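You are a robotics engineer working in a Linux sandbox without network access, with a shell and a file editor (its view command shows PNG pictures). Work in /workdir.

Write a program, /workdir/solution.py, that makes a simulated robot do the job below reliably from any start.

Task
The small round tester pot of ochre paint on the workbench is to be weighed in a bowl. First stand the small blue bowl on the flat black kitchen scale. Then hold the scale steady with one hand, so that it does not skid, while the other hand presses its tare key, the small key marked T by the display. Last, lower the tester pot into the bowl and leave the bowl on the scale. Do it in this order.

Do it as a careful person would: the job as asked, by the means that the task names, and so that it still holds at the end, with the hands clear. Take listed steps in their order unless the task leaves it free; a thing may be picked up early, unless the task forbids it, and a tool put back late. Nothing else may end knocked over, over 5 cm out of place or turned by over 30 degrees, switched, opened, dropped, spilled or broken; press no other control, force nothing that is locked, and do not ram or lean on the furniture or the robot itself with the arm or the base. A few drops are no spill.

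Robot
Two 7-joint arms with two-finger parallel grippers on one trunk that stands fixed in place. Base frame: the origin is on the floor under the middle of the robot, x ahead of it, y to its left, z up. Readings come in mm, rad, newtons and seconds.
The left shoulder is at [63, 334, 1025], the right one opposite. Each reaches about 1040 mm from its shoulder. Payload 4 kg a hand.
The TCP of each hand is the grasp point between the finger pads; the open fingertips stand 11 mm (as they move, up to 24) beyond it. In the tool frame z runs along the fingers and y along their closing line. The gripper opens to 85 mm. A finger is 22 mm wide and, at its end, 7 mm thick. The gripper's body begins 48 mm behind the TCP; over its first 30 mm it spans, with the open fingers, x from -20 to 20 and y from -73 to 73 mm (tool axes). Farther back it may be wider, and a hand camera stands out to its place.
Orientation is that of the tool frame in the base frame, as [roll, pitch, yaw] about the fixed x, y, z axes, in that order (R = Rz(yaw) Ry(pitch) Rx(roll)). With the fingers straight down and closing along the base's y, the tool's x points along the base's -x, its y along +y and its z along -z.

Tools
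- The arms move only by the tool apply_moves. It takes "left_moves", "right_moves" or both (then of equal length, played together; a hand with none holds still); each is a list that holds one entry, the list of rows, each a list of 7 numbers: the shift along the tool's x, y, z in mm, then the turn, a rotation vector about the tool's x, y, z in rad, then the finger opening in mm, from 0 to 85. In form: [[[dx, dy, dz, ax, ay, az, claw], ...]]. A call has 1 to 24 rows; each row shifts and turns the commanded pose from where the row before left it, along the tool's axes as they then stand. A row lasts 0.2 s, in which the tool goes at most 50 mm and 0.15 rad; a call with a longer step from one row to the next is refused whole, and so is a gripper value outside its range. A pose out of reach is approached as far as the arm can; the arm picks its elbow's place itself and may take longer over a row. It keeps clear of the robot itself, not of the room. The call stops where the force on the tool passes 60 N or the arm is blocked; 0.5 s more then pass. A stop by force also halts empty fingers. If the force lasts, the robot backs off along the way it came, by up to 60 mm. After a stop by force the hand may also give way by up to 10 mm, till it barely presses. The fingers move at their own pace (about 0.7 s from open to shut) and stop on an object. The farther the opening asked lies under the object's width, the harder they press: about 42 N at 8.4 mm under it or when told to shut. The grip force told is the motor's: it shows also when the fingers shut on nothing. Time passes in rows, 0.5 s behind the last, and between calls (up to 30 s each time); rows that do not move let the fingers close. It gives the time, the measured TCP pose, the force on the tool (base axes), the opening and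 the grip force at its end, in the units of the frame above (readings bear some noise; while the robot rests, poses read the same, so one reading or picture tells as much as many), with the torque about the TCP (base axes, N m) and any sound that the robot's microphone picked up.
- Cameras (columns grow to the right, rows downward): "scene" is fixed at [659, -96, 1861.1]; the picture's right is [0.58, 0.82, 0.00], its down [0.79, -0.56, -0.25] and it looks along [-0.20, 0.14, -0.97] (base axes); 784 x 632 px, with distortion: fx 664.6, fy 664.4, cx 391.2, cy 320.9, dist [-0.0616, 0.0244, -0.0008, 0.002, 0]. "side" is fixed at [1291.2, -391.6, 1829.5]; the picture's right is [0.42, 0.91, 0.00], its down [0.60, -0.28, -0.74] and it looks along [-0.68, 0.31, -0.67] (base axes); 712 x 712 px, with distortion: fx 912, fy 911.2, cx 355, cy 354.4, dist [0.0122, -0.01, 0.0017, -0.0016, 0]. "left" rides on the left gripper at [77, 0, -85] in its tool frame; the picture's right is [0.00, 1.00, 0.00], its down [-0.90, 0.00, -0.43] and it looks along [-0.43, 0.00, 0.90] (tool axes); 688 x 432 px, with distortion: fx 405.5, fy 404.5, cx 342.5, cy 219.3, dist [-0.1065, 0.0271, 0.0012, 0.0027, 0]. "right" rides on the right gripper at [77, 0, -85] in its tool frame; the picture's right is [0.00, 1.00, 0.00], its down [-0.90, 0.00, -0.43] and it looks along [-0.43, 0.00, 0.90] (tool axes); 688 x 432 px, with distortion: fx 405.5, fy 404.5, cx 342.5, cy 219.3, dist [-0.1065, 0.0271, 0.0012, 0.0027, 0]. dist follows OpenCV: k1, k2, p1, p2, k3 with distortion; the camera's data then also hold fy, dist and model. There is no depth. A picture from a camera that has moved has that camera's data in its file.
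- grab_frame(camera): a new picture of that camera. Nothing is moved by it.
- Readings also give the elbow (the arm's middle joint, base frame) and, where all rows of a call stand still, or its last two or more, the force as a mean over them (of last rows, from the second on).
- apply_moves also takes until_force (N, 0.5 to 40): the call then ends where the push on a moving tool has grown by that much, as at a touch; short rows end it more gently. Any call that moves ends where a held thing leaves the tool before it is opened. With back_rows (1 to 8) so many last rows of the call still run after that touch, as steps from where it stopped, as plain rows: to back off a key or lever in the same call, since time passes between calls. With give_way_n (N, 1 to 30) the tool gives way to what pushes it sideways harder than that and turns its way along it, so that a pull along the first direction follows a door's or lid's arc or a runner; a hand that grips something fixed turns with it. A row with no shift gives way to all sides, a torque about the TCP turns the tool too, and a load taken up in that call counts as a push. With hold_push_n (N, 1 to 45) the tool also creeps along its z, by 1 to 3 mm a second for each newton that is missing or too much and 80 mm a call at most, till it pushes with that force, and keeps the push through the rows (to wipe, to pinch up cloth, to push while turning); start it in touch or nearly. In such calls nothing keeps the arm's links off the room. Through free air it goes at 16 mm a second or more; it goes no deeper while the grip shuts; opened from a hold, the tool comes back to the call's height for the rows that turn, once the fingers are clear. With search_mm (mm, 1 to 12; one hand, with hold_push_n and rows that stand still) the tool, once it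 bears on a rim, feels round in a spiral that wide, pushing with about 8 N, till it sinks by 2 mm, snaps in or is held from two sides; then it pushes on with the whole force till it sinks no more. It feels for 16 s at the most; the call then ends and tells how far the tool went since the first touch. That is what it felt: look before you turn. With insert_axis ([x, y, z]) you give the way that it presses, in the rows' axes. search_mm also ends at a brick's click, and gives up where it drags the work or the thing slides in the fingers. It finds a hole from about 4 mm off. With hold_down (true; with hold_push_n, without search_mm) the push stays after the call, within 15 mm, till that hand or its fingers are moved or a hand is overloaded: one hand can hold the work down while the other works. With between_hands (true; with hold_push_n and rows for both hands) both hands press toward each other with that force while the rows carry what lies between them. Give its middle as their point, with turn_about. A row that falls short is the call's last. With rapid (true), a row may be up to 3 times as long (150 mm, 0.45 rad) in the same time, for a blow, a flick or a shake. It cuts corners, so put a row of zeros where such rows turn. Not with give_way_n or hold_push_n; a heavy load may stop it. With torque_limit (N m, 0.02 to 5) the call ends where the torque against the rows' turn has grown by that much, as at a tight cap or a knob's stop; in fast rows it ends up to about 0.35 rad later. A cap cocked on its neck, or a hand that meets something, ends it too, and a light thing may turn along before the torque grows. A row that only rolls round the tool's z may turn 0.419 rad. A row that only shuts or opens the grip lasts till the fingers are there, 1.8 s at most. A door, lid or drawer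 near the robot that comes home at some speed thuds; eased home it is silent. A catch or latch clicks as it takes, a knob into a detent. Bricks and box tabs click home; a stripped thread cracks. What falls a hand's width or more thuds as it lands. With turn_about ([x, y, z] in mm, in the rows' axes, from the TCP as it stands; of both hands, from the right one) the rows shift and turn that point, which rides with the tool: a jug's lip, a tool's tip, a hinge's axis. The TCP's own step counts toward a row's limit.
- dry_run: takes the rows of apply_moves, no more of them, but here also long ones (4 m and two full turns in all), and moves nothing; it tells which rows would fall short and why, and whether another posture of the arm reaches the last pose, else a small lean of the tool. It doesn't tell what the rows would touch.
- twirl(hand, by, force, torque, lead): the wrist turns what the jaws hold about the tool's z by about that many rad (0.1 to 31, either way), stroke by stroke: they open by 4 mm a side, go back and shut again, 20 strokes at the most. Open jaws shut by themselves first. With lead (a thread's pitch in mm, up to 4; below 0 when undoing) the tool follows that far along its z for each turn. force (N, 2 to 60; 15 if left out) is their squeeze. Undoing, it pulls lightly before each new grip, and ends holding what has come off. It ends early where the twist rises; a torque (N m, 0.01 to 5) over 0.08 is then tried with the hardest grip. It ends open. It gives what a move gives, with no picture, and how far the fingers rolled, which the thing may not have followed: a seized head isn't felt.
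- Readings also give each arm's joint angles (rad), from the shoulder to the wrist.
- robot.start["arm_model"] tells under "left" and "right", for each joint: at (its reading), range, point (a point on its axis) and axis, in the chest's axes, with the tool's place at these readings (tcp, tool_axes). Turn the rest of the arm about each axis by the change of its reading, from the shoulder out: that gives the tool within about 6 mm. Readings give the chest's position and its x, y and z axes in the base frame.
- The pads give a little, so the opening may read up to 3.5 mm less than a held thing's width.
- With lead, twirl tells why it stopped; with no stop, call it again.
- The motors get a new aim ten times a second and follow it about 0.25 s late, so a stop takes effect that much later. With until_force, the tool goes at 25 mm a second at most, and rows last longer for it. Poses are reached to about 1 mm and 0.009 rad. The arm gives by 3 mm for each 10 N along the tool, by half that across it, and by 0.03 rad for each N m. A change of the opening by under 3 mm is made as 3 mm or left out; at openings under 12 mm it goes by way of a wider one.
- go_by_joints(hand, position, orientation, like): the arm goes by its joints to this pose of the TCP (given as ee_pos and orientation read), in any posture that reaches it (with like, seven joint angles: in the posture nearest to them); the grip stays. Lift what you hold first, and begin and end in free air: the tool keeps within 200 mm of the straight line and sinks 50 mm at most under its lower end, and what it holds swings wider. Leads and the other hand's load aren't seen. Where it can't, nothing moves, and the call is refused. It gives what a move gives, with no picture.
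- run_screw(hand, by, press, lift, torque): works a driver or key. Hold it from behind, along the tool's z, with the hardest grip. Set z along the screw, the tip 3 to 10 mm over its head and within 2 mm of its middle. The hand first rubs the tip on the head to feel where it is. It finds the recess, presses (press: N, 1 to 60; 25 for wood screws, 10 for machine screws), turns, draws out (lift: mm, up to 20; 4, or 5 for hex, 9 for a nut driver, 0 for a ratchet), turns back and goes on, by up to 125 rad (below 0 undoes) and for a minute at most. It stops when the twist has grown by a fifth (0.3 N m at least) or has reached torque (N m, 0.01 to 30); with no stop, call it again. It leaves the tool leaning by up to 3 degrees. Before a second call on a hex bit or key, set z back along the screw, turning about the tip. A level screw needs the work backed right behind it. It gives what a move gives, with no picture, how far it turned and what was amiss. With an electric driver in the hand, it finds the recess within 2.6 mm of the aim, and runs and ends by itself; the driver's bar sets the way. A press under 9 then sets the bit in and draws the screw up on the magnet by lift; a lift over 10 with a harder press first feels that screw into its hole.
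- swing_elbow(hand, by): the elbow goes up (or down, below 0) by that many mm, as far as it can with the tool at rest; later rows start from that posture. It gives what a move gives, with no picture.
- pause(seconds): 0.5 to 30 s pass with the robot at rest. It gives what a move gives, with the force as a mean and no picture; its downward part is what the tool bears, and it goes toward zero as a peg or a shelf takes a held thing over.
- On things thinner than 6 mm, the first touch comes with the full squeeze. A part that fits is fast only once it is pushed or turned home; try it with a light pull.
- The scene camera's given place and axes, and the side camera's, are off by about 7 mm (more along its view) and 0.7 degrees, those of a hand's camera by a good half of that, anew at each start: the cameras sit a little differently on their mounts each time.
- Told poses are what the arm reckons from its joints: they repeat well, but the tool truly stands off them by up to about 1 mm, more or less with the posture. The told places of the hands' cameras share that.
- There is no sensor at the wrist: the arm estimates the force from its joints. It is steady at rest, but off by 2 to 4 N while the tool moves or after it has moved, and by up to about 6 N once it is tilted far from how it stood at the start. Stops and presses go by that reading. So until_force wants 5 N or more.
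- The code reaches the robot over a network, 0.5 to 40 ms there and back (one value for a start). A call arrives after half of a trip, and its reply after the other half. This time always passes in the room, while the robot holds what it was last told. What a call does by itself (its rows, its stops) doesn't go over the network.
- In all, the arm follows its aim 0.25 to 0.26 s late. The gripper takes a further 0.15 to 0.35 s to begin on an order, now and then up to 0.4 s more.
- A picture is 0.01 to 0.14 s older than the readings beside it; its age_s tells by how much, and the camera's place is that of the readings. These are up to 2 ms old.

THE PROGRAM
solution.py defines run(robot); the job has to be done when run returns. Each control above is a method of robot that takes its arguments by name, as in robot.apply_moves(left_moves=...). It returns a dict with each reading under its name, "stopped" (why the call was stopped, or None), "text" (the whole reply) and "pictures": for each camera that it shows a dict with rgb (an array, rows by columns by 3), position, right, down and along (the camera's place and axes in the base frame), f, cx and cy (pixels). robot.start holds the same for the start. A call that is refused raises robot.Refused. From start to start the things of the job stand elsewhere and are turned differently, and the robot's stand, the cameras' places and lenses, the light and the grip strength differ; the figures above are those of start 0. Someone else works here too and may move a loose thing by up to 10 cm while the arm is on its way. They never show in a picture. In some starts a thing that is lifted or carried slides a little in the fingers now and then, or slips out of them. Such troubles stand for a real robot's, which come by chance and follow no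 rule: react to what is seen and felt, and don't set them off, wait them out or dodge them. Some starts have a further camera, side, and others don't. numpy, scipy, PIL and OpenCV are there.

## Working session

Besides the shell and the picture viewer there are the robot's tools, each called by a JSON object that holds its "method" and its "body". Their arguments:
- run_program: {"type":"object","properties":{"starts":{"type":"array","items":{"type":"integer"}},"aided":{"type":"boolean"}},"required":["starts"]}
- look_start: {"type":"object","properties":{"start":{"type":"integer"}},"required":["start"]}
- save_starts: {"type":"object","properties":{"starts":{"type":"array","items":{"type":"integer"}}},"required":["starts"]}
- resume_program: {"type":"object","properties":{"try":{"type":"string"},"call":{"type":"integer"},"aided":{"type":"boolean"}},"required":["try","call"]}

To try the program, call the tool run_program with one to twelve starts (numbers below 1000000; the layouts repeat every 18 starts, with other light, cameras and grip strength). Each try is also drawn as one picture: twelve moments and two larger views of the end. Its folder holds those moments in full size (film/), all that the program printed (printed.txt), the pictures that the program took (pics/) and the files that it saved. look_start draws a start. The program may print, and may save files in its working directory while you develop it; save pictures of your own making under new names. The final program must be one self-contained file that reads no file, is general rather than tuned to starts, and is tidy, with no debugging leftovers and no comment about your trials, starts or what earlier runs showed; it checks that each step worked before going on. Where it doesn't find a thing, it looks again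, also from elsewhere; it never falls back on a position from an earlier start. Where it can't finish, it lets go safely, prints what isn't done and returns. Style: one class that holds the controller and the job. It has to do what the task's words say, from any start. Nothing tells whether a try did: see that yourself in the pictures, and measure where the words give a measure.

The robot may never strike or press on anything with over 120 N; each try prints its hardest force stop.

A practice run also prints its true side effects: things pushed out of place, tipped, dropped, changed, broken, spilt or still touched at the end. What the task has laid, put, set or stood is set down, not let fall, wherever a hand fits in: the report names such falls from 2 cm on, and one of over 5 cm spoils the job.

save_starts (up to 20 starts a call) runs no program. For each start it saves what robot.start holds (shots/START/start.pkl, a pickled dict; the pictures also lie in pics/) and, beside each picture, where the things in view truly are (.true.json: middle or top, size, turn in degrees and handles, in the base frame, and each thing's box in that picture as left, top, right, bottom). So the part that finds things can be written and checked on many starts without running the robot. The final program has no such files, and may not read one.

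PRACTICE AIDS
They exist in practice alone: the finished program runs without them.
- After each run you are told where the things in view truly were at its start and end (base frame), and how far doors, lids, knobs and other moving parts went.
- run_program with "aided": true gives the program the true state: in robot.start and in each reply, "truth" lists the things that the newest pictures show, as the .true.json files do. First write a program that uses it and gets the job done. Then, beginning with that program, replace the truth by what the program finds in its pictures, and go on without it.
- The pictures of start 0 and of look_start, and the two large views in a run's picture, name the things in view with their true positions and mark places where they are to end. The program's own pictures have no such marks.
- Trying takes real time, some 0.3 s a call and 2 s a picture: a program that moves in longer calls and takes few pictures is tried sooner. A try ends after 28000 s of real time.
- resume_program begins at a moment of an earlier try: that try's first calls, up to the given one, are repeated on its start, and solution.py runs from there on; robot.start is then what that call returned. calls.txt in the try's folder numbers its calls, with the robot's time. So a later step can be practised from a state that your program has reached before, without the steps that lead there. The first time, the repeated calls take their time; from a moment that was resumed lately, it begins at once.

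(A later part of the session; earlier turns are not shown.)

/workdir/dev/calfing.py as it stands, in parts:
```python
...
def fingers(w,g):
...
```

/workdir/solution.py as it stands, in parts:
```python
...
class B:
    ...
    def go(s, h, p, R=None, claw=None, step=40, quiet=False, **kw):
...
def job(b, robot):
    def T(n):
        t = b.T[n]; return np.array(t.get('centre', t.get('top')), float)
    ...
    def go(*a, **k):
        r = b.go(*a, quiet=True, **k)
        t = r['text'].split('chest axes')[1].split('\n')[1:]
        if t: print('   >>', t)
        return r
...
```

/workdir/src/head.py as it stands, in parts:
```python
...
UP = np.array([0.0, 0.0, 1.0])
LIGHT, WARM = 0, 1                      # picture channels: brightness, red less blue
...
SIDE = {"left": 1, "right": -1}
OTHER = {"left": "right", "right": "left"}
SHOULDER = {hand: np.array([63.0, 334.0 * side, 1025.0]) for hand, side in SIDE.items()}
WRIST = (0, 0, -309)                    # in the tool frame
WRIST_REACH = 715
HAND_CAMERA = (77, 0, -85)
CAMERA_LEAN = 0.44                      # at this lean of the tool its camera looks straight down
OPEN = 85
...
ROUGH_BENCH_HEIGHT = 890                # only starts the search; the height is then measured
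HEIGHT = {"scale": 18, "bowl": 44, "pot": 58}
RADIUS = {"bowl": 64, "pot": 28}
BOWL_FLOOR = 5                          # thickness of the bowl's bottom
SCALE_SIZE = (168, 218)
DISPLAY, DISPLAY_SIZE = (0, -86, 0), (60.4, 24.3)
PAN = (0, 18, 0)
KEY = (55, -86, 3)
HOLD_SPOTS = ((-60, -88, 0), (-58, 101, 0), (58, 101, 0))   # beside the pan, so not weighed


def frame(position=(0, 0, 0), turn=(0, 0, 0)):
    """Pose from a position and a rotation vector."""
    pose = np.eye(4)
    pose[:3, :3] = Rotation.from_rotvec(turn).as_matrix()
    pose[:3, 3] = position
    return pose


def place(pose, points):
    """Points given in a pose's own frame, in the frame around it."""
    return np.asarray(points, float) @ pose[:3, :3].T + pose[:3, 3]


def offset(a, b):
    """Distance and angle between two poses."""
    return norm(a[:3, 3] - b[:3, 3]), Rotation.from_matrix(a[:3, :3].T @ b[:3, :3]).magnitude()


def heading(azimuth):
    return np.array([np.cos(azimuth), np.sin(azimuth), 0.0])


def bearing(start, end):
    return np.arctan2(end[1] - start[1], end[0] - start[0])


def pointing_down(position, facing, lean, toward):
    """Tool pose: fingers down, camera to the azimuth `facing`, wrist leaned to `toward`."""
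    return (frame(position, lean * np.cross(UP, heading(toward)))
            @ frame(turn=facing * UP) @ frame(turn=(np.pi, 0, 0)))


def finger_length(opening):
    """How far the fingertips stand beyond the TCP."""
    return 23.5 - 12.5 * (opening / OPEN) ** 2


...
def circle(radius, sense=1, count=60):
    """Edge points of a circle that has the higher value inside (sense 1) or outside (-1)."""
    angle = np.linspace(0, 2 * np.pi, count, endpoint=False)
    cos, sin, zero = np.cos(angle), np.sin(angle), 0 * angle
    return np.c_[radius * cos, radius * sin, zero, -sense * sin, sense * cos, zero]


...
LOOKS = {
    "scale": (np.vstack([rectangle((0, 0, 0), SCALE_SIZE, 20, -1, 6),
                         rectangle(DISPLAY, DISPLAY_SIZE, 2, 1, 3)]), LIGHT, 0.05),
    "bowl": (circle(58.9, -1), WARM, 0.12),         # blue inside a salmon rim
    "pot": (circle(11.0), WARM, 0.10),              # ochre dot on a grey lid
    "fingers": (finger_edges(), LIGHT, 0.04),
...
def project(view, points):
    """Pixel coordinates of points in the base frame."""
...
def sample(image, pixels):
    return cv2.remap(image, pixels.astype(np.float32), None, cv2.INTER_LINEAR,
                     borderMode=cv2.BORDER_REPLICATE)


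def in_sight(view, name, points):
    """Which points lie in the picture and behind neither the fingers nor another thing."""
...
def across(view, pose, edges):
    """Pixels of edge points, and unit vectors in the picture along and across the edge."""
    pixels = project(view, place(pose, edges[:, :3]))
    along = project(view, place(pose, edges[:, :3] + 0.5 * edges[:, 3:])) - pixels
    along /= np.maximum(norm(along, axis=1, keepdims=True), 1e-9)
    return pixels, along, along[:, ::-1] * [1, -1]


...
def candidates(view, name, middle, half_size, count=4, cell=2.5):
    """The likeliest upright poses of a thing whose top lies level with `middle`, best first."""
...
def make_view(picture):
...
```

View /tmp/m.png

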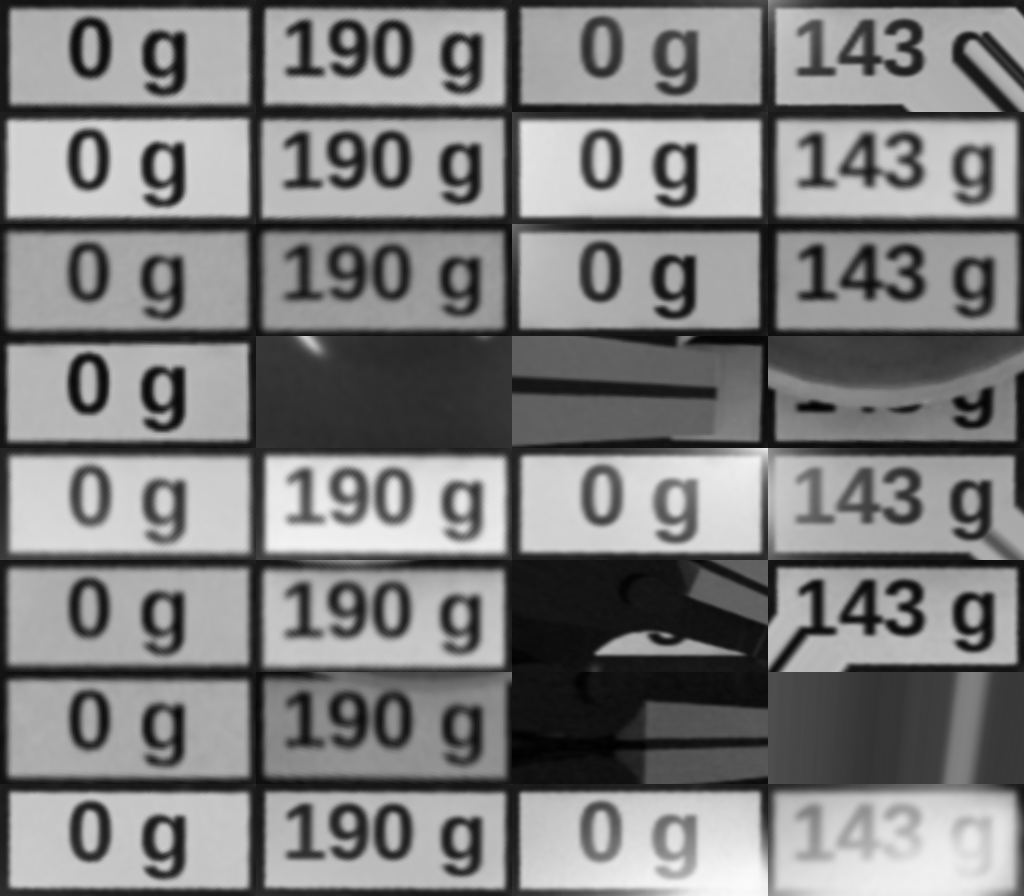

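```bash
cd /workdir && sed -i 's/"pot": 58}/"pot": 57}/' src/head.py && cat > src/tail.py <<'E'


def camera_mount(view):
    """How a hand's camera truly sits, as a correction in the tool frame, judged by its fingers."""
    edges, channel, _ = LOOKS["fingers"]
    tool = view["tool"]
    normal = across(view, tool, edges)[2]
    shifts = np.array(list(product(range(-12, 13), range(-10, 11), range(-16, 17, 2))))
    pixels = project(view, place(tool, edges[:, :3] + shifts[:, None]))
    soft = cv2.GaussianBlur(view["channels"][channel], (0, 0), 1.5)
    rise = sample(soft, pixels + 3 * normal) - sample(soft, pixels - 3 * normal)
    guess = tool @ frame(shifts[np.clip(rise, 0, 0.15).sum(1).argmax()])
    seen, match, _ = fit(view, "fingers", guess, (5, 5, 5, 0, 0, 0.004), reach=2)
    return inv(seen) @ tool if match > 0.6 else None


def has_grey_lid(view, pot):
    dot, lid = (np.median(sample(view["channels"][WARM],
                                 project(view, place(pot, circle(radius)[None, :, :3]))))
                for radius in (6, 17))
    return lid < 0.3 * dot


def shows_zero(view, scale):
    """Whether the display can be seen to show a single nought before its unit."""
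    x, y = np.meshgrid(np.arange(-27, 27, 0.25), np.arange(-7, 11, 0.25))
    points = place(scale, np.dstack([x, y, 0 * x]) + DISPLAY)
    patch = sample(view["channels"][LIGHT], project(view, points))
    ink = 1 - patch / (cv2.morphologyEx(patch, cv2.MORPH_CLOSE, np.ones((1, 55))) + 1e-3)
    nought = np.hypot((x + 9.7) / 4.1, (y - 2) / 6.4)
    stroke = np.percentile(ink[abs(nought - 1) < 0.1], 10)
    hole = np.percentile(ink[(abs(x + 9.7) < 0.6) & (abs(y - 2) < 3)], 90)
    beside = np.percentile(ink[abs(x) > 18.5], 95)
    return in_sight(view, "scale", points).all() and stroke > max(0.1, 1.4 * hole, 2 * beside)


def hand_balls(pose, opening):
    """Centres and radii of balls that cover the hand and the wrist."""
    tip = finger_length(opening)
    finger = np.array([(0, opening / 2, tip - 11, 13), (0, opening / 2 + 5, tip - 35, 14),
                       (0, opening * 0.35 + 22, -35, 18), (0, opening * 0.15 + 40, -62, 22)])
    balls = np.vstack([finger, finger * [1, -1, 1, 1], (0, 0, -95, 42), (77, 0, -100, 35),
                       (60, 0, -170, 45), *[(0, 0, z, 48) for z in (-160, -230, -300)]])
    return place(pose, balls[:, :3]), balls[:, 3]


def spare_reach(hand, pose):
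    return WRIST_REACH - norm(place(pose, WRIST) - SHOULDER[hand])


def level_distance(a, b):
    return norm(np.subtract(a, b)[:2])


class Weighing:
    """The controller of both arms and the job. A step that fails raises RuntimeError."""

    def __init__(self, robot):
        self.robot = robot
        self.readings = robot.start
        self.opening = dict.fromkeys(SIDE, OPEN)
        self.mount = dict.fromkeys(SIDE)        # see camera_mount
        self.bench = ROUGH_BENCH_HEIGHT
        self.bench_measured = False
        self.things = {}                        # pose of each thing as last seen
        self.load = None                        # what is being carried
        self.poor_holds = []                    # hold spots at which taring failed
        self.bowl_stands = self.tared = self.pot_in = False

    # Moving

    def tool(self, hand):
        turn = Rotation.from_euler("xyz", self.readings[hand + "_orientation"])
        return frame(self.readings[hand + "_ee_pos"], turn.as_rotvec())

    def play(self, hand, steps, **options):
        """Plays steps at the hand's present opening; tells why they were stopped, if they were."""
        rows = [[*map(float, step), float(self.opening[hand])] for step in steps]
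        for first in range(0, len(rows), 24):
            self.readings = self.robot.apply_moves(**{hand + "_moves": [rows[first:first + 24]]},
                                                   **options)
            if self.readings["stopped"]:
                break
        return self.readings["stopped"]

    def straight(self, hand, goal, stride, **options):
        """One straight run of the tool to a pose, `stride` mm to the row."""
        way = inv(self.tool(hand)) @ goal
        turn = Rotation.from_matrix(way[:3, :3]).as_rotvec()
        count = int(max(norm(way[:3, 3]) / stride, norm(turn) / min(0.14, stride / 250))) + 1
        steps = [np.r_[place(frame(turn=-turn * k / count), way[:3, 3]), turn] / count
                 for k in range(count)]
        return self.play(hand, steps, **options)

    def move(self, hand, goal, stride=40):
        """Goes to a pose through free air and makes sure of being there."""
        for _ in range(3):
            stopped = self.straight(hand, goal, stride)
            if stopped:
                raise RuntimeError(f"the {hand} hand was stopped: {stopped}")
            distance, angle = offset(self.tool(hand), goal)
            if distance < 2.5 and angle < 0.025:
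                return
        if distance > 6 or angle > 0.06:
            raise RuntimeError(f"the {hand} hand doesn't reach {goal[:3, 3].round()}")

    def feel(self, hand, goal, stride=3, force=5):
        """Goes slowly toward a pose; tells whether something was met on the way."""
        return bool(self.straight(hand, goal, stride, until_force=force))

    def grip(self, hand, opening):
        self.opening[hand] = opening
        self.play(hand, np.zeros((1, 6)))

    def push_down(self, hand, force, rows, **options):
        down = (self.tool(hand)[:3, :3].T @ -UP).tolist()
        self.play(hand, np.zeros((rows, 6)), hold_push_n=force, insert_axis=down, **options)

    def rise(self, hand):
        """Takes an empty hand up above everything on the bench."""
        lack = self.bench + 130 - self.tool(hand)[2, 3]
        if lack > 0:
            self.straight(hand, frame(lack * UP) @ self.tool(hand), 20)

    def rest_pose(self, hand):
        azimuth = 0.35 * SIDE[hand]
        spot = SHOULDER[hand] + 330 * heading(azimuth)
        return pointing_down((*spot[:2], self.bench + 220), azimuth, 0.26, azimuth + np.pi)

    def rest(self, hand):
        """Parks a hand, open, beside the work."""
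        if offset(self.tool(hand), self.rest_pose(hand))[0] > 30:
            self.rise(hand)
            self.opening[hand] = OPEN
            self.move(hand, self.rest_pose(hand))

    def unwind(self, hand):
        """Parks a hand with its joints near the middle of their ranges."""
        pose = self.rest_pose(hand)
        try:
            self.readings = self.robot.go_by_joints(
                hand=hand, position=pose[:3, 3].tolist(), like=[-0.35, 0, 0, 1.5, 0, 1.4, 0],
                orientation=Rotation.from_matrix(pose[:3, :3]).as_euler("xyz").tolist())
        except self.robot.Refused:
            self.move(hand, pose)
        self.grip(hand, OPEN)

    def hover(self, hand, point, height=310):
        """Holds the hand's camera over a point, as near as the arm reaches."""
        self.rest(OTHER[hand])
        self.rise(hand)
        azimuth = bearing(SHOULDER[hand], point)
        pose = pointing_down((0, 0, 0), azimuth, CAMERA_LEAN, azimuth + np.pi)
        pose[:3, 3] = (*point[:2], self.bench + height) - place(pose, HAND_CAMERA)
        for _ in range(60):
            if spare_reach(hand, pose) < 10:
                pose[:3, 3] -= 10 * heading(azimuth)
        self.opening[hand] = OPEN
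        self.move(hand, pose)

    def room(self, hand, pose, opening, but=None):
        """The least margin of a tool pose: to the arm's reach, to the bowl and to the pot."""
        centres, radii = hand_balls(pose, opening)
        margins = [spare_reach(hand, pose)]
        for name in RADIUS.keys() - {but}:
            apart = centres - self.at(name)
            beside, above = norm(apart[:, :2], axis=1) - RADIUS[name], apart[:, 2]
            margins.append((np.hypot(beside.clip(0), above.clip(0)) - radii).min())
        return min(margins)

    # Seeing

    def at(self, name):
        return self.things[name][:3, 3]

    def nearer_hand(self, *points):
        return min(SIDE, key=lambda hand: sum(norm(p - SHOULDER[hand]) ** 2 for p in points))

    def view(self, camera):
        view = make_view(self.robot.grab_frame(camera=camera)["pictures"][camera])
        if camera in SIDE:
            tool = self.tool(camera)
            view.update(tool=tool, opening=self.readings[camera + "_gripper_width"])
            if self.mount[camera] is None and view["opening"] > OPEN - 1:
                self.mount[camera] = camera_mount(view)
            if self.mount[camera] is not None:
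                view["pose"] = tool @ self.mount[camera] @ inv(tool) @ view["pose"]
        return view

    def standing(self, name, pose):
        """The pose put upright on whatever lies under it."""
        floor = self.bench
        if name != "scale":
            if (abs(place(inv(self.things["scale"]), pose[:3, 3])[:2]) * 2 < SCALE_SIZE).all():
                floor += HEIGHT["scale"]
        if name == "pot" and level_distance(pose[:3, 3], self.at("bowl")) < 40:
            floor = self.at("bowl")[2] - HEIGHT["bowl"] + BOWL_FLOOR
        return frame((*pose[:2, 3], floor + HEIGHT[name]), np.arctan2(*pose[1::-1, 0]) * UP)

    def accept(self, view, name, guess, slack, least_share):
        """Notes the thing's pose if the picture bears it out near the guess."""
        pose, match, share = fit(view, name, guess, slack)
        good = match > (0.65 if name == "scale" else 0.8) and share > least_share
        if good and (name != "pot" or has_grey_lid(view, pose)):
            self.things[name] = pose
            return True
        return False

    def spot(self, view, name, least_share=0.4, moved=True):
        """Finds a thing in a hand's view where it was last seen or, if `moved`, around there."""
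        view["covers"] = {n: self.things[n] for n in RADIUS if n in self.things}
        yaw = 0.05 * (name == "scale")

        def guesses():
            yield self.things[name], least_share
            if moved:
                for guess in candidates(view, name, self.at(name), (220, 220)):
                    yield guess, max(least_share, 0.4)

        for guess, share in guesses():
            depth = 0.3 if self.bench_measured else 20
            if self.accept(view, name, self.standing(name, guess), (10, 10, depth, 0, 0, yaw), share):
                return True
            tip = 0.15 * (name != "scale")
            if tip and self.accept(view, name, guess, (10, 10, 15, tip, tip, 0), share):
                return True
        return False

    def scan(self, view, names):
        """Searches all of the bench within reach; returns the things that were found."""
        found = set()
        for name in names:
            middle = np.array([620, 0, self.bench + HEIGHT[name]])
            slack = (10, 10, 5, 0, 0, 0.05 * (name == "scale"))
            if any(self.accept(view, name, guess, slack, 0.6)
                   for guess in candidates(view, name, middle, (320, 750))):
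                found.add(name)
        return found

    def search(self, names):
        """Looks for things with the fixed cameras, then with the hands' cameras along the bench."""
        missing = set(names)
        for hand in SIDE:
            self.rest(hand)
        for camera in sorted(self.robot.start["pictures"].keys() - SIDE.keys()):
            if missing:
                missing -= self.scan(self.view(camera), missing)
        for x, y in product((560, 760), (500, 250, 0, -250, -500)):
            if missing:
                hand = self.nearer_hand((x, y, 0))
                self.hover(hand, (x, y), 400)
                missing -= self.scan(self.view(hand), missing)
        if missing:
            raise RuntimeError("can't find the " + " or the ".join(sorted(missing)))

    def find(self, name, hand):
        """Measures a thing from above, looking from several places and searching if need be."""
        for again in (False, True):
            if again:
                self.search([name])
            for shift, height in (((0, 0, 0), 310), ((-50, 0, 0), 400), ((0, 60 * SIDE[hand], 0), 330)):
                self.hover(hand, self.at(name) + shift, height)
                view = self.view(hand)
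                if self.mount[hand] is not None and self.spot(view, name, 0.6):
                    return view
        raise RuntimeError(f"can't make out the {name}")

    def approach(self, hand, name, pose_for, least_share):
        """Goes to the pose that `pose_for` gives, following the thing till it is seen to stay."""
        for _ in range(5):
            self.move(hand, pose_for())
            if not self.spot(self.view(hand), name, least_share):
                break
            if offset(self.tool(hand), pose_for())[0] < 4:
                return
            if offset(self.tool(hand), pose_for())[0] > 25:
                break
        raise RuntimeError(f"the {name} isn't where it was")

    # Carrying

    def bowl_grasp(self, azimuth, hand):
        """Pinch of the rim on the side `azimuth`, along the leaning wall, in the bowl's frame."""
        tip = 55.5 * heading(azimuth) - 18 * UP
        pose = pointing_down(tip, azimuth + SIDE[hand] * np.pi / 2, np.radians(18), azimuth)
        return pose @ frame((0, 0, -finger_length(0)))

    def pot_grasp(self, azimuth, hand):
        """Grip across the pot, with the wrist leaned to `azimuth`, in the pot's frame."""
        return pointing_down(-19 * UP, azimuth + np.pi, CAMERA_LEAN, azimuth)

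    def holds(self, hand, name):
        least, most = GRIP[name]["width"]
        return least < self.readings[hand + "_gripper_width"] < most

    def pick(self, name, hand, target):
        """Grips a thing from a side that leaves room both here and at the target."""
        grip = GRIP[name]
        grasp_from = self.bowl_grasp if name == "bowl" else self.pot_grasp
        self.find(name, hand)
        home = bearing((self.at(name) + target) / 2, SHOULDER[hand])

        def merit(swing):
            grasp = grasp_from(home + swing, hand)
            here, there = frame(self.at(name)) @ grasp, frame(target + (HEIGHT[name] + 60) * UP) @ grasp
            return (min(self.room(hand, here, grip["open"], name), spare_reach(hand, there), 15)
                    - abs(swing))

        azimuth = home + max(np.linspace(-1.2, 1.2, 13), key=merit)
        grasp = grasp_from(0, hand)

        def turned():
            pose = self.things[name]
            return pose @ frame(turn=(azimuth - np.arctan2(*pose[1::-1, 0])) * UP)

        self.opening[hand] = grip["open"]
        self.approach(hand, name, lambda: turned() @ grasp @ frame((0, 0, -grip["standoff"])), 0.4)
        met = self.feel(hand, turned() @ grasp, stride=5, force=8)
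        seen = self.spot(self.view(hand), name, moved=False)
        if not seen or offset(self.tool(hand), turned() @ grasp)[0] > (4 if met else 6):
            self.withdraw(hand)
            raise RuntimeError(f"the {name} isn't between the fingers")
        self.grip(hand, grip["shut"])
        self.load = {"hand": hand, "name": name, "held": inv(self.tool(hand)) @ turned(),
                     "azimuth": azimuth, "origin": self.at(name) - HEIGHT[name] * UP}
        if not self.holds(hand, name):
            raise RuntimeError(f"the grip missed the {name}")

    def withdraw(self, hand):
        """Draws the fingers straight back from what lies between them."""
        self.straight(hand, self.tool(hand) @ frame((0, 0, -55)), 12)

    def carrying_to(self, foot):
        """The tool pose that holds the load upright with its foot at a point."""
        load = self.load
        return frame(foot + HEIGHT[load["name"]] * UP, load["azimuth"] * UP) @ inv(load["held"])

    def foot(self):
        load = self.load
        return place(self.tool(load["hand"]) @ load["held"], -HEIGHT[load["name"]] * UP)

    def check_load(self):
        """Looks how the load now sits in the fingers, and returns the view."""
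        hand, name = self.load["hand"], self.load["name"]
        if not self.holds(hand, name):
            raise RuntimeError(f"the {name} slipped out of the fingers")
        view, tool = self.view(hand), self.tool(hand)
        self.things[name] = expected = tool @ self.load["held"]

        def guesses():
            yield expected
            for sunk in (0, 8, 16, 24):
                for guess in candidates(view, name, expected[:3, 3] - sunk * UP, (30, 30), count=1):
                    yield frame(guess[:3, 3] - expected[:3, 3]) @ expected

        if not any(self.accept(view, name, guess, (10, 10, 10, 0.2, 0.2, 0), 0.3) for guess in guesses()):
            raise RuntimeError(f"the {name} has shifted too far in the fingers")
        self.load["held"] = inv(tool) @ self.things[name]
        return view

    def carry(self, foot):
        """Brings the load's foot to a point, making up for any slide; returns the last view."""
        for _ in range(4):
            self.move(self.load["hand"], self.carrying_to(foot), stride=20)
            view = self.check_load()
            distance, angle = offset(self.tool(self.load["hand"]), self.carrying_to(foot))
            if distance < 4 and angle < 0.06:
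                return view
        raise RuntimeError(f"the {self.load['name']} keeps sliding in the fingers")

    def passing_height(self, end):
        """How high the load's foot must be to clear what stands between it and a point."""
        name = self.load["name"]
        path = np.linspace(self.foot(), end, 12)
        height = self.bench + HEIGHT["scale"] + 18
        for other in RADIUS.keys() - {name}:
            if norm((path - self.at(other))[:, :2], axis=1).min() < RADIUS[name] + RADIUS[other] + 20:
                height = max(height, self.at(other)[2] + 14)
        return height

    def bring(self, target):
        """Carries the load low, leg by leg, till it hangs over a point; returns the last view."""
        for left in (425, 325, 225, 125, 0):
            away = (self.foot() - target) * [1, 1, 0]
            if left == 0 or norm(away) > left + 30:
                end = target + away * left / max(norm(away), 1)
                end[2] = self.passing_height(end)
                if end[2] > self.foot()[2] + 5:
                    self.carry(np.r_[self.foot()[:2], end[2]])
                view = self.carry(end)
        return view

    def set_down(self, target):
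        """Lowers the load till it is felt and seen to stand at a point, and lets go."""
        hand = self.load["hand"]
        for _ in range(4):
            self.carry(target + 12 * UP)
            met = self.feel(hand, self.carrying_to(target - 7 * UP))
            self.check_load()
            if met and abs(self.foot()[2] - target[2]) < 4 and level_distance(self.foot(), target) < 8:
                return self.release()
        raise RuntimeError(f"the {self.load['name']} doesn't come to stand")

    def release(self):
        hand, name = self.load["hand"], self.load["name"]
        self.things[name] = self.tool(hand) @ self.load["held"]
        self.grip(hand, GRIP[name]["loose"])
        self.load = None
        self.withdraw(hand)

    def let_go(self):
        """Stands a load that is still held back where it came from, and clears both hands."""
        if self.load and self.holds(self.load["hand"], self.load["name"]):
            hand, origin = self.load["hand"], self.load["origin"]
            if level_distance(self.foot(), origin) > 15:
                height = self.passing_height(origin) + 10
                for x, y, _ in (self.foot(), origin):
                    self.straight(hand, self.carrying_to(np.array([x, y, height])), 20)
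            self.feel(hand, self.carrying_to(np.r_[self.foot()[:2], origin[2] - 10]))
            self.release()
        elif self.load:
            self.things[self.load["name"]] = frame(self.foot() + HEIGHT[self.load["name"]] * UP)
        self.load = None
        for hand in SIDE:
            self.rise(hand)
        for hand in SIDE:
            self.unwind(hand)

    # The job

    def pan(self):
        return place(self.things["scale"], PAN)

    def bowl_floor(self):
        return place(self.things["bowl"], (BOWL_FLOOR - HEIGHT["bowl"]) * UP)

    def check_bowl(self, hand):
        """Looks whether the bowl stands upright near the middle of the pan."""
        view = self.find("scale", hand)
        if not self.spot(view, "bowl", 0.6):
            self.find("bowl", hand)
        self.bowl_stands = (level_distance(self.at("bowl"), self.pan()) < 22
                            and self.things["bowl"][2, 2] > 0.99)
        self.tared &= self.bowl_stands
        return self.bowl_stands

    def check_pot(self, hand):
        """Looks whether the pot stands in the bowl."""
        self.find("pot", hand)
        self.pot_in = level_distance(self.at("pot"), self.at("bowl")) < 25
        return self.pot_in

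    def survey(self):
        """Finds all three things, the height of the bench and how far the job has come."""
        if HEIGHT.keys() - self.things.keys():
            self.search(HEIGHT.keys() - self.things.keys())
        if not self.bench_measured:
            self.find("scale", self.nearer_hand(self.at("scale"), self.at("bowl")))
            self.bench, self.bench_measured = self.at("scale")[2] - HEIGHT["scale"], True
        else:
            self.check_bowl(self.nearer_hand(self.at("scale"), self.at("bowl")))
            self.check_pot(self.nearer_hand(self.at("scale"), self.at("pot")))

    def stand_bowl(self):
        hand = self.nearer_hand(self.at("bowl"), self.pan())
        self.pick("bowl", hand, self.pan())
        if not self.spot(self.bring(self.pan()), "scale", 0.1, moved=False):
            raise RuntimeError("the scale isn't under the bowl")
        self.set_down(self.pan())
        if not self.check_bowl(hand):
            raise RuntimeError("the bowl doesn't stand on the pan")

    def fingertip_on(self, point, lean, toward):
        """Pose of the shut hand whose lowest fingertip corner is on a point of the scale."""
        pose = pointing_down((0, 0, 0), 0, lean, toward)
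        corner = np.r_[np.clip(-pose[2, :2] * 20, -1, 1) * (10, 5), finger_length(0)]
        pose[:3, 3] = place(self.things["scale"], point) - place(pose, corner)
        return pose

    def plan_tare(self):
        """Picks the hold spot, the hands and their leans that leave the most room."""
        def stances(hand, point):
            home = bearing(self.at("scale"), SHOULDER[hand]) % (2 * np.pi)
            for lean, toward in product((0.2, 0.42), np.linspace(home, np.pi - SIDE[hand] * np.pi / 2, 3)):
                pose = self.fingertip_on(point, lean, toward)
                room = min(self.room(hand, pose, 0), spare_reach(hand, frame(70 * UP) @ pose))
                yield (point, lean, toward), room, hand_balls(pose, 0)

        plans = []
        for spot, holder in product(HOLD_SPOTS, SIDE):
            for (hold, room, (a, ra)), (press, other_room, (b, rb)) in product(
                    stances(holder, spot), stances(OTHER[holder], KEY)):
                between = (norm(a[:, None] - b, axis=2) - ra[:, None] - rb).min()
                merit = min(room, other_room, between - 30, 20) - 5 * (hold[1] + press[1])
                merit += 4 * (spot[1] < 0) - 12 * self.poor_holds.count(spot)
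                plans.append((merit, holder, hold, press))
        return max(plans, key=lambda plan: plan[0])[1:]

    def touch_scale(self, hand, stance):
        """Rests the shut fingertips lightly on a point of the scale."""
        self.opening[hand] = 0
        self.approach(hand, "scale", lambda: frame(70 * UP) @ self.fingertip_on(*stance), 0.12)
        goal = self.fingertip_on(*stance)
        self.feel(hand, frame(10 * UP) @ goal, stride=6, force=10)
        for _ in range(3):
            met = self.feel(hand, frame(-8 * UP) @ goal, stride=2)
            if met and offset(self.tool(hand), goal)[0] < 6:
                return
        raise RuntimeError(f"the {hand} hand doesn't meet the scale where it should")

    def tare(self):
        self.find("pot", self.nearer_hand(self.at("pot")))
        holder, hold, press = self.plan_tare()
        presser = OTHER[holder]
        self.rest(presser)
        self.hover(holder, place(self.things["scale"], hold[0]))
        self.touch_scale(holder, hold)
        self.push_down(holder, 10, 8, hold_down=True)
        self.opening[presser] = 0
        self.move(presser, frame(160 * UP) @ self.fingertip_on(*press))
        self.touch_scale(presser, press)
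        heard = self.readings["text"]
        for force in (12, 20, 32):
            self.push_down(presser, force, 6)
            heard += self.readings["text"]
            if "click" in heard:
                break
        self.rise(presser)
        self.readings = self.robot.pause(seconds=2)
        self.rise(holder)
        self.rest(holder)
        for shift in ((0, 0, 0), (60, -50, 0), (-60, -50, 0)):
            self.hover(presser, place(self.things["scale"], np.add(DISPLAY, shift)), 280)
            view = self.view(presser)
            self.tared = self.spot(view, "scale") and shows_zero(view, self.things["scale"])
            if self.tared:
                return
        self.poor_holds.append(hold[0])
        raise RuntimeError("the display doesn't show zero")

    def lower_pot(self):
        hand = self.nearer_hand(self.at("pot"), self.at("bowl"))
        if not self.check_bowl(hand):
            raise RuntimeError("the bowl has left the pan")
        self.pick("pot", hand, self.bowl_floor())
        view = self.bring(self.bowl_floor())
        if not self.spot(view, "bowl", 0.25) or level_distance(self.at("bowl"), self.pan()) > 22:
            raise RuntimeError("the bowl isn't on the pan under the pot")
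        self.carry(np.r_[self.bowl_floor()[:2], self.foot()[2]])
        self.set_down(self.bowl_floor())
        if not (self.check_bowl(hand) and self.check_pot(hand)):
            raise RuntimeError("the pot doesn't stand in the bowl on the scale")

    def undone(self):
        return [step for step, done in (("standing the bowl on the scale", self.bowl_stands),
                                        ("taring the scale", self.tared),
                                        ("lowering the pot into the bowl", self.pot_in)) if not done]

    def run(self):
        self.scan(make_view(self.robot.start["pictures"]["scene"]), HEIGHT)
        for _ in range(ATTEMPTS):
            try:
                self.let_go()
                self.survey()
                if not self.bowl_stands:
                    self.stand_bowl()
                if not self.tared:
                    self.tare()
                if not self.pot_in:
                    self.lower_pot()
                break
            except (RuntimeError, self.robot.Refused) as trouble:
                print("Trouble:", trouble)
        try:
            self.let_go()
        except (RuntimeError, self.robot.Refused) as trouble:
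            print("The hands are not parked:", trouble)
        print("Not done: " + ", ".join(self.undone()) if self.undone() else "Done.")


def run(robot):
    Weighing(robot).run()
E
python3 - <<'E'
s=open('/workdir/src/head.py').read()
s=s.replace('''   # beside the pan, so not weighed
''','''   # beside the pan, so not weighed

# Openings to come in with, to grip and to let go; the width that a good grip reads; where to wait
GRIP = {"bowl": {"open": 40, "shut": 0, "loose": 30, "width": (3, 12), "standoff": 45},
        "pot": {"open": OPEN, "shut": 45, "loose": 68, "width": (51, 60), "standoff": 62}}
ATTEMPTS = 8
''')
open('/workdir/src/head.py','w').write(s)
E
cat > src/debug.py <<'E'


import pickle, time, traceback
_LOG = open("log.txt", "w"); _VIEWS = []
_NM = {'scale': 'kitchen scale', 'bowl': 'small bowl', 'pot': 'tester pot'}
np.set_printoptions(suppress=True, linewidth=250, precision=1)
def _log(*a): print(*a, file=_LOG, flush=True)
class _Spy:
    def __init__(s, r): s.r = r; s.start = r.start; s.Refused = r.Refused; s.T = {}; s.n = 0; s.note(r.start); s.last = r.start
    def note(s, rep):
        for t in rep.get('truth', []) or []: s.T[t['name']] = t
    def __getattr__(s, name):
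        def f(**k):
            s.n += 1
            try: rep = getattr(s.r, name)(**k)
            except s.Refused as e: _log(s.n, name, 'REFUSED', e); raise
            s.note(rep)
            if name == 'grab_frame':
                _log(s.n, 'PIC', k['camera'], [(n, np.array(s.T[m]['centre']), s.T[m]['tilt']) for n, m in _NM.items() if m in s.T])
                _VIEWS.append(dict(n=s.n, cam=k['camera'], pic={a: b for a, b in rep['pictures'][k['camera']].items() if a != 'rgb'}, truth=dict(s.T), read={a: b for a, b in s.last.items() if a != 'pictures'}))
            else:
                s.last = rep
                h = k.get('hand') or ('left' if 'left_moves' in k else 'right')
                tail = [t[:160] for t in rep['text'].split('chest axes')[-1].split('\n')[1:] if t]
                _log(s.n, name[:5], h, {a: b for a, b in k.items() if a in ('until_force', 'hold_push_n')} or '', 't', rep['time'], np.array(rep[h + '_ee_pos']), 'w', rep[h + '_gripper_width'], 'F', np.array(rep[h + '_wrist_force']), 'q', np.array(rep[h + '_joint angles']), tail or '')
            return rep
        return f
_fit = fit
def fit(view, name, guess, slack, reach=8):
    p, m, s = _fit(view, name, guess, slack, reach)
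    t = _spy.T.get(_NM.get(name))
    _log('     fit', name, p[:3, 3], 'tilt %.1f m %.2f s %.2f' % (np.degrees(np.arccos(min(1, abs(p[2, 2])))), m, s), 'free' if slack[3] else '', ('err', place(p, (0, 0, -{'scale': 9, 'bowl': 22, 'pot': 29.5}[name])) - t['centre']) if t else '')
    return p, m, s
def _wrap(n):
    o = getattr(Weighing, n)
    def f(self, *a, **k):
        _log('==', n, *[x for x in a if isinstance(x, str)])
        try: r = o(self, *a, **k)
        except RuntimeError as e: _log('!!', n, e); raise
        if n == 'plan_tare': _log('  ', r)
        return r
    setattr(Weighing, n, f)
for _n in 'survey stand_bowl tare lower_pot pick bring set_down let_go search plan_tare touch_scale'.split(): _wrap(_n)
def run(robot):
    global _spy
    _spy = _Spy(robot)
    try: Weighing(_spy).run()
    finally: pickle.dump(_VIEWS, open('views.pkl', 'wb'))
E
cat > dev/build.sh <<'E'
cd /workdir; cat src/head.py src/tail.py > solution.py; cp solution.py src/clean.py; [ "$1" = debug ] && cat src/debug.py >> solution.py; python3 -c "import solution" ; rm -f log.txt
E
sh dev/build.sh debug
cat > dev/t_disp.py <<'E'
import sys; sys.path.insert(0,'src')
import pickle
from clean import *
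for run_ in [3,4,5,6,8,10,11,12]:
    L=pickle.load(open(f'runs/006_start{run_}/log.pkl','rb')); C={}; o=[]
    for l in L:
        h=l['cam']
        if h not in SIDE: continue
        r=l['read']; tool=frame(r[h+'_ee_pos'],Rotation.from_euler('xyz',r[h+'_orientation']).as_rotvec())
        v=make_view(l['pic']); v['tool']=tool; v['opening']=r[h+'_gripper_width']
        if l['tag']=='rest': C[h]=camera_mount(v); continue
        v['pose']=tool@C[h]@inv(tool)@v['pose']
        if l['tag'] in('scale','placed','key_after','end'):
            x=l['truth']['kitchen scale']; p,m,s=fit(v,'scale',frame([*x['centre'][:2],898],np.radians(x['yaw'])*UP),(10,10,.3,0,0,.05))
            o.append((l['tag'],bool(shows_zero(v,p))))
    print(o)
E
python3 dev/t_disp.py
```

```text
[('scale', True), ('placed', False), ('key_after', False), ('end', False)]
[('scale', True), ('placed', False), ('key_after', True), ('end', False)]
[('scale', True), ('placed', False), ('key_after', True), ('end', False)]
[('scale', True), ('placed', False), ('key_after', False), ('end', False)]
[('scale', True), ('placed', False), ('key_after', False), ('end', False)]
[('scale', True), ('placed', False), ('key_after', False), ('end', False)]
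[('scale', True), ('placed', False), ('key_after', False), ('end', False)]
[('scale', True), ('placed', False), ('key_after', True), ('end', False)]
```

{"method": "run_program", "body": {"starts": [0], "aided": true}}

```text
start 0: the program ran to its end; ended at 135 s after 92 calls; force stops 0; side effects: none; picture: runs/007_start0/film.png
truly, at the start (base frame, mm): small bowl middle [501.0, -308.0, 902.0], turned -179.0 degrees; kitchen scale pan top [609.0, 110.0, 898.0], turned -80.0 degrees; kitchen scale middle [591.0, 107.0, 889.0], turned -80.0 degrees; kitchen scale tare button middle [516.0, 38.0, 899.0], slid to -0.0 (shut 0.0, open 2.0); tester pot middle [620.0, 280.0, 907.0], turned 90.0 degrees; tin lid middle [620.0, 280.0, 937.0], turned 90.0 degrees
truly, at the end (base frame, mm): small bowl middle [612.0, 111.0, 920.0], turned -179.0 degrees; kitchen scale pan top [609.0, 110.0, 898.0], turned -80.0 degrees; kitchen scale middle [591.0, 107.0, 889.0], turned -80.0 degrees; kitchen scale tare button middle [516.0, 38.0, 899.0], slid to -0.0 (shut 0.0, open 2.0); tester pot middle [611.0, 111.0, 930.0], turned 90.0 degrees; tin lid middle [611.0, 111.0, 960.0], turned 90.0 degrees
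truly, parts that move: kitchen scale tare button slides from 0 (shut) to 2 (open) mm: -0 at the start, -0 to 2 on the way, -0 at the end; heat gun switch slides from 0 (shut) to 14 (open) mm: 0 at the start, 0 to 0 on the way, 0 at the end
Done.
```

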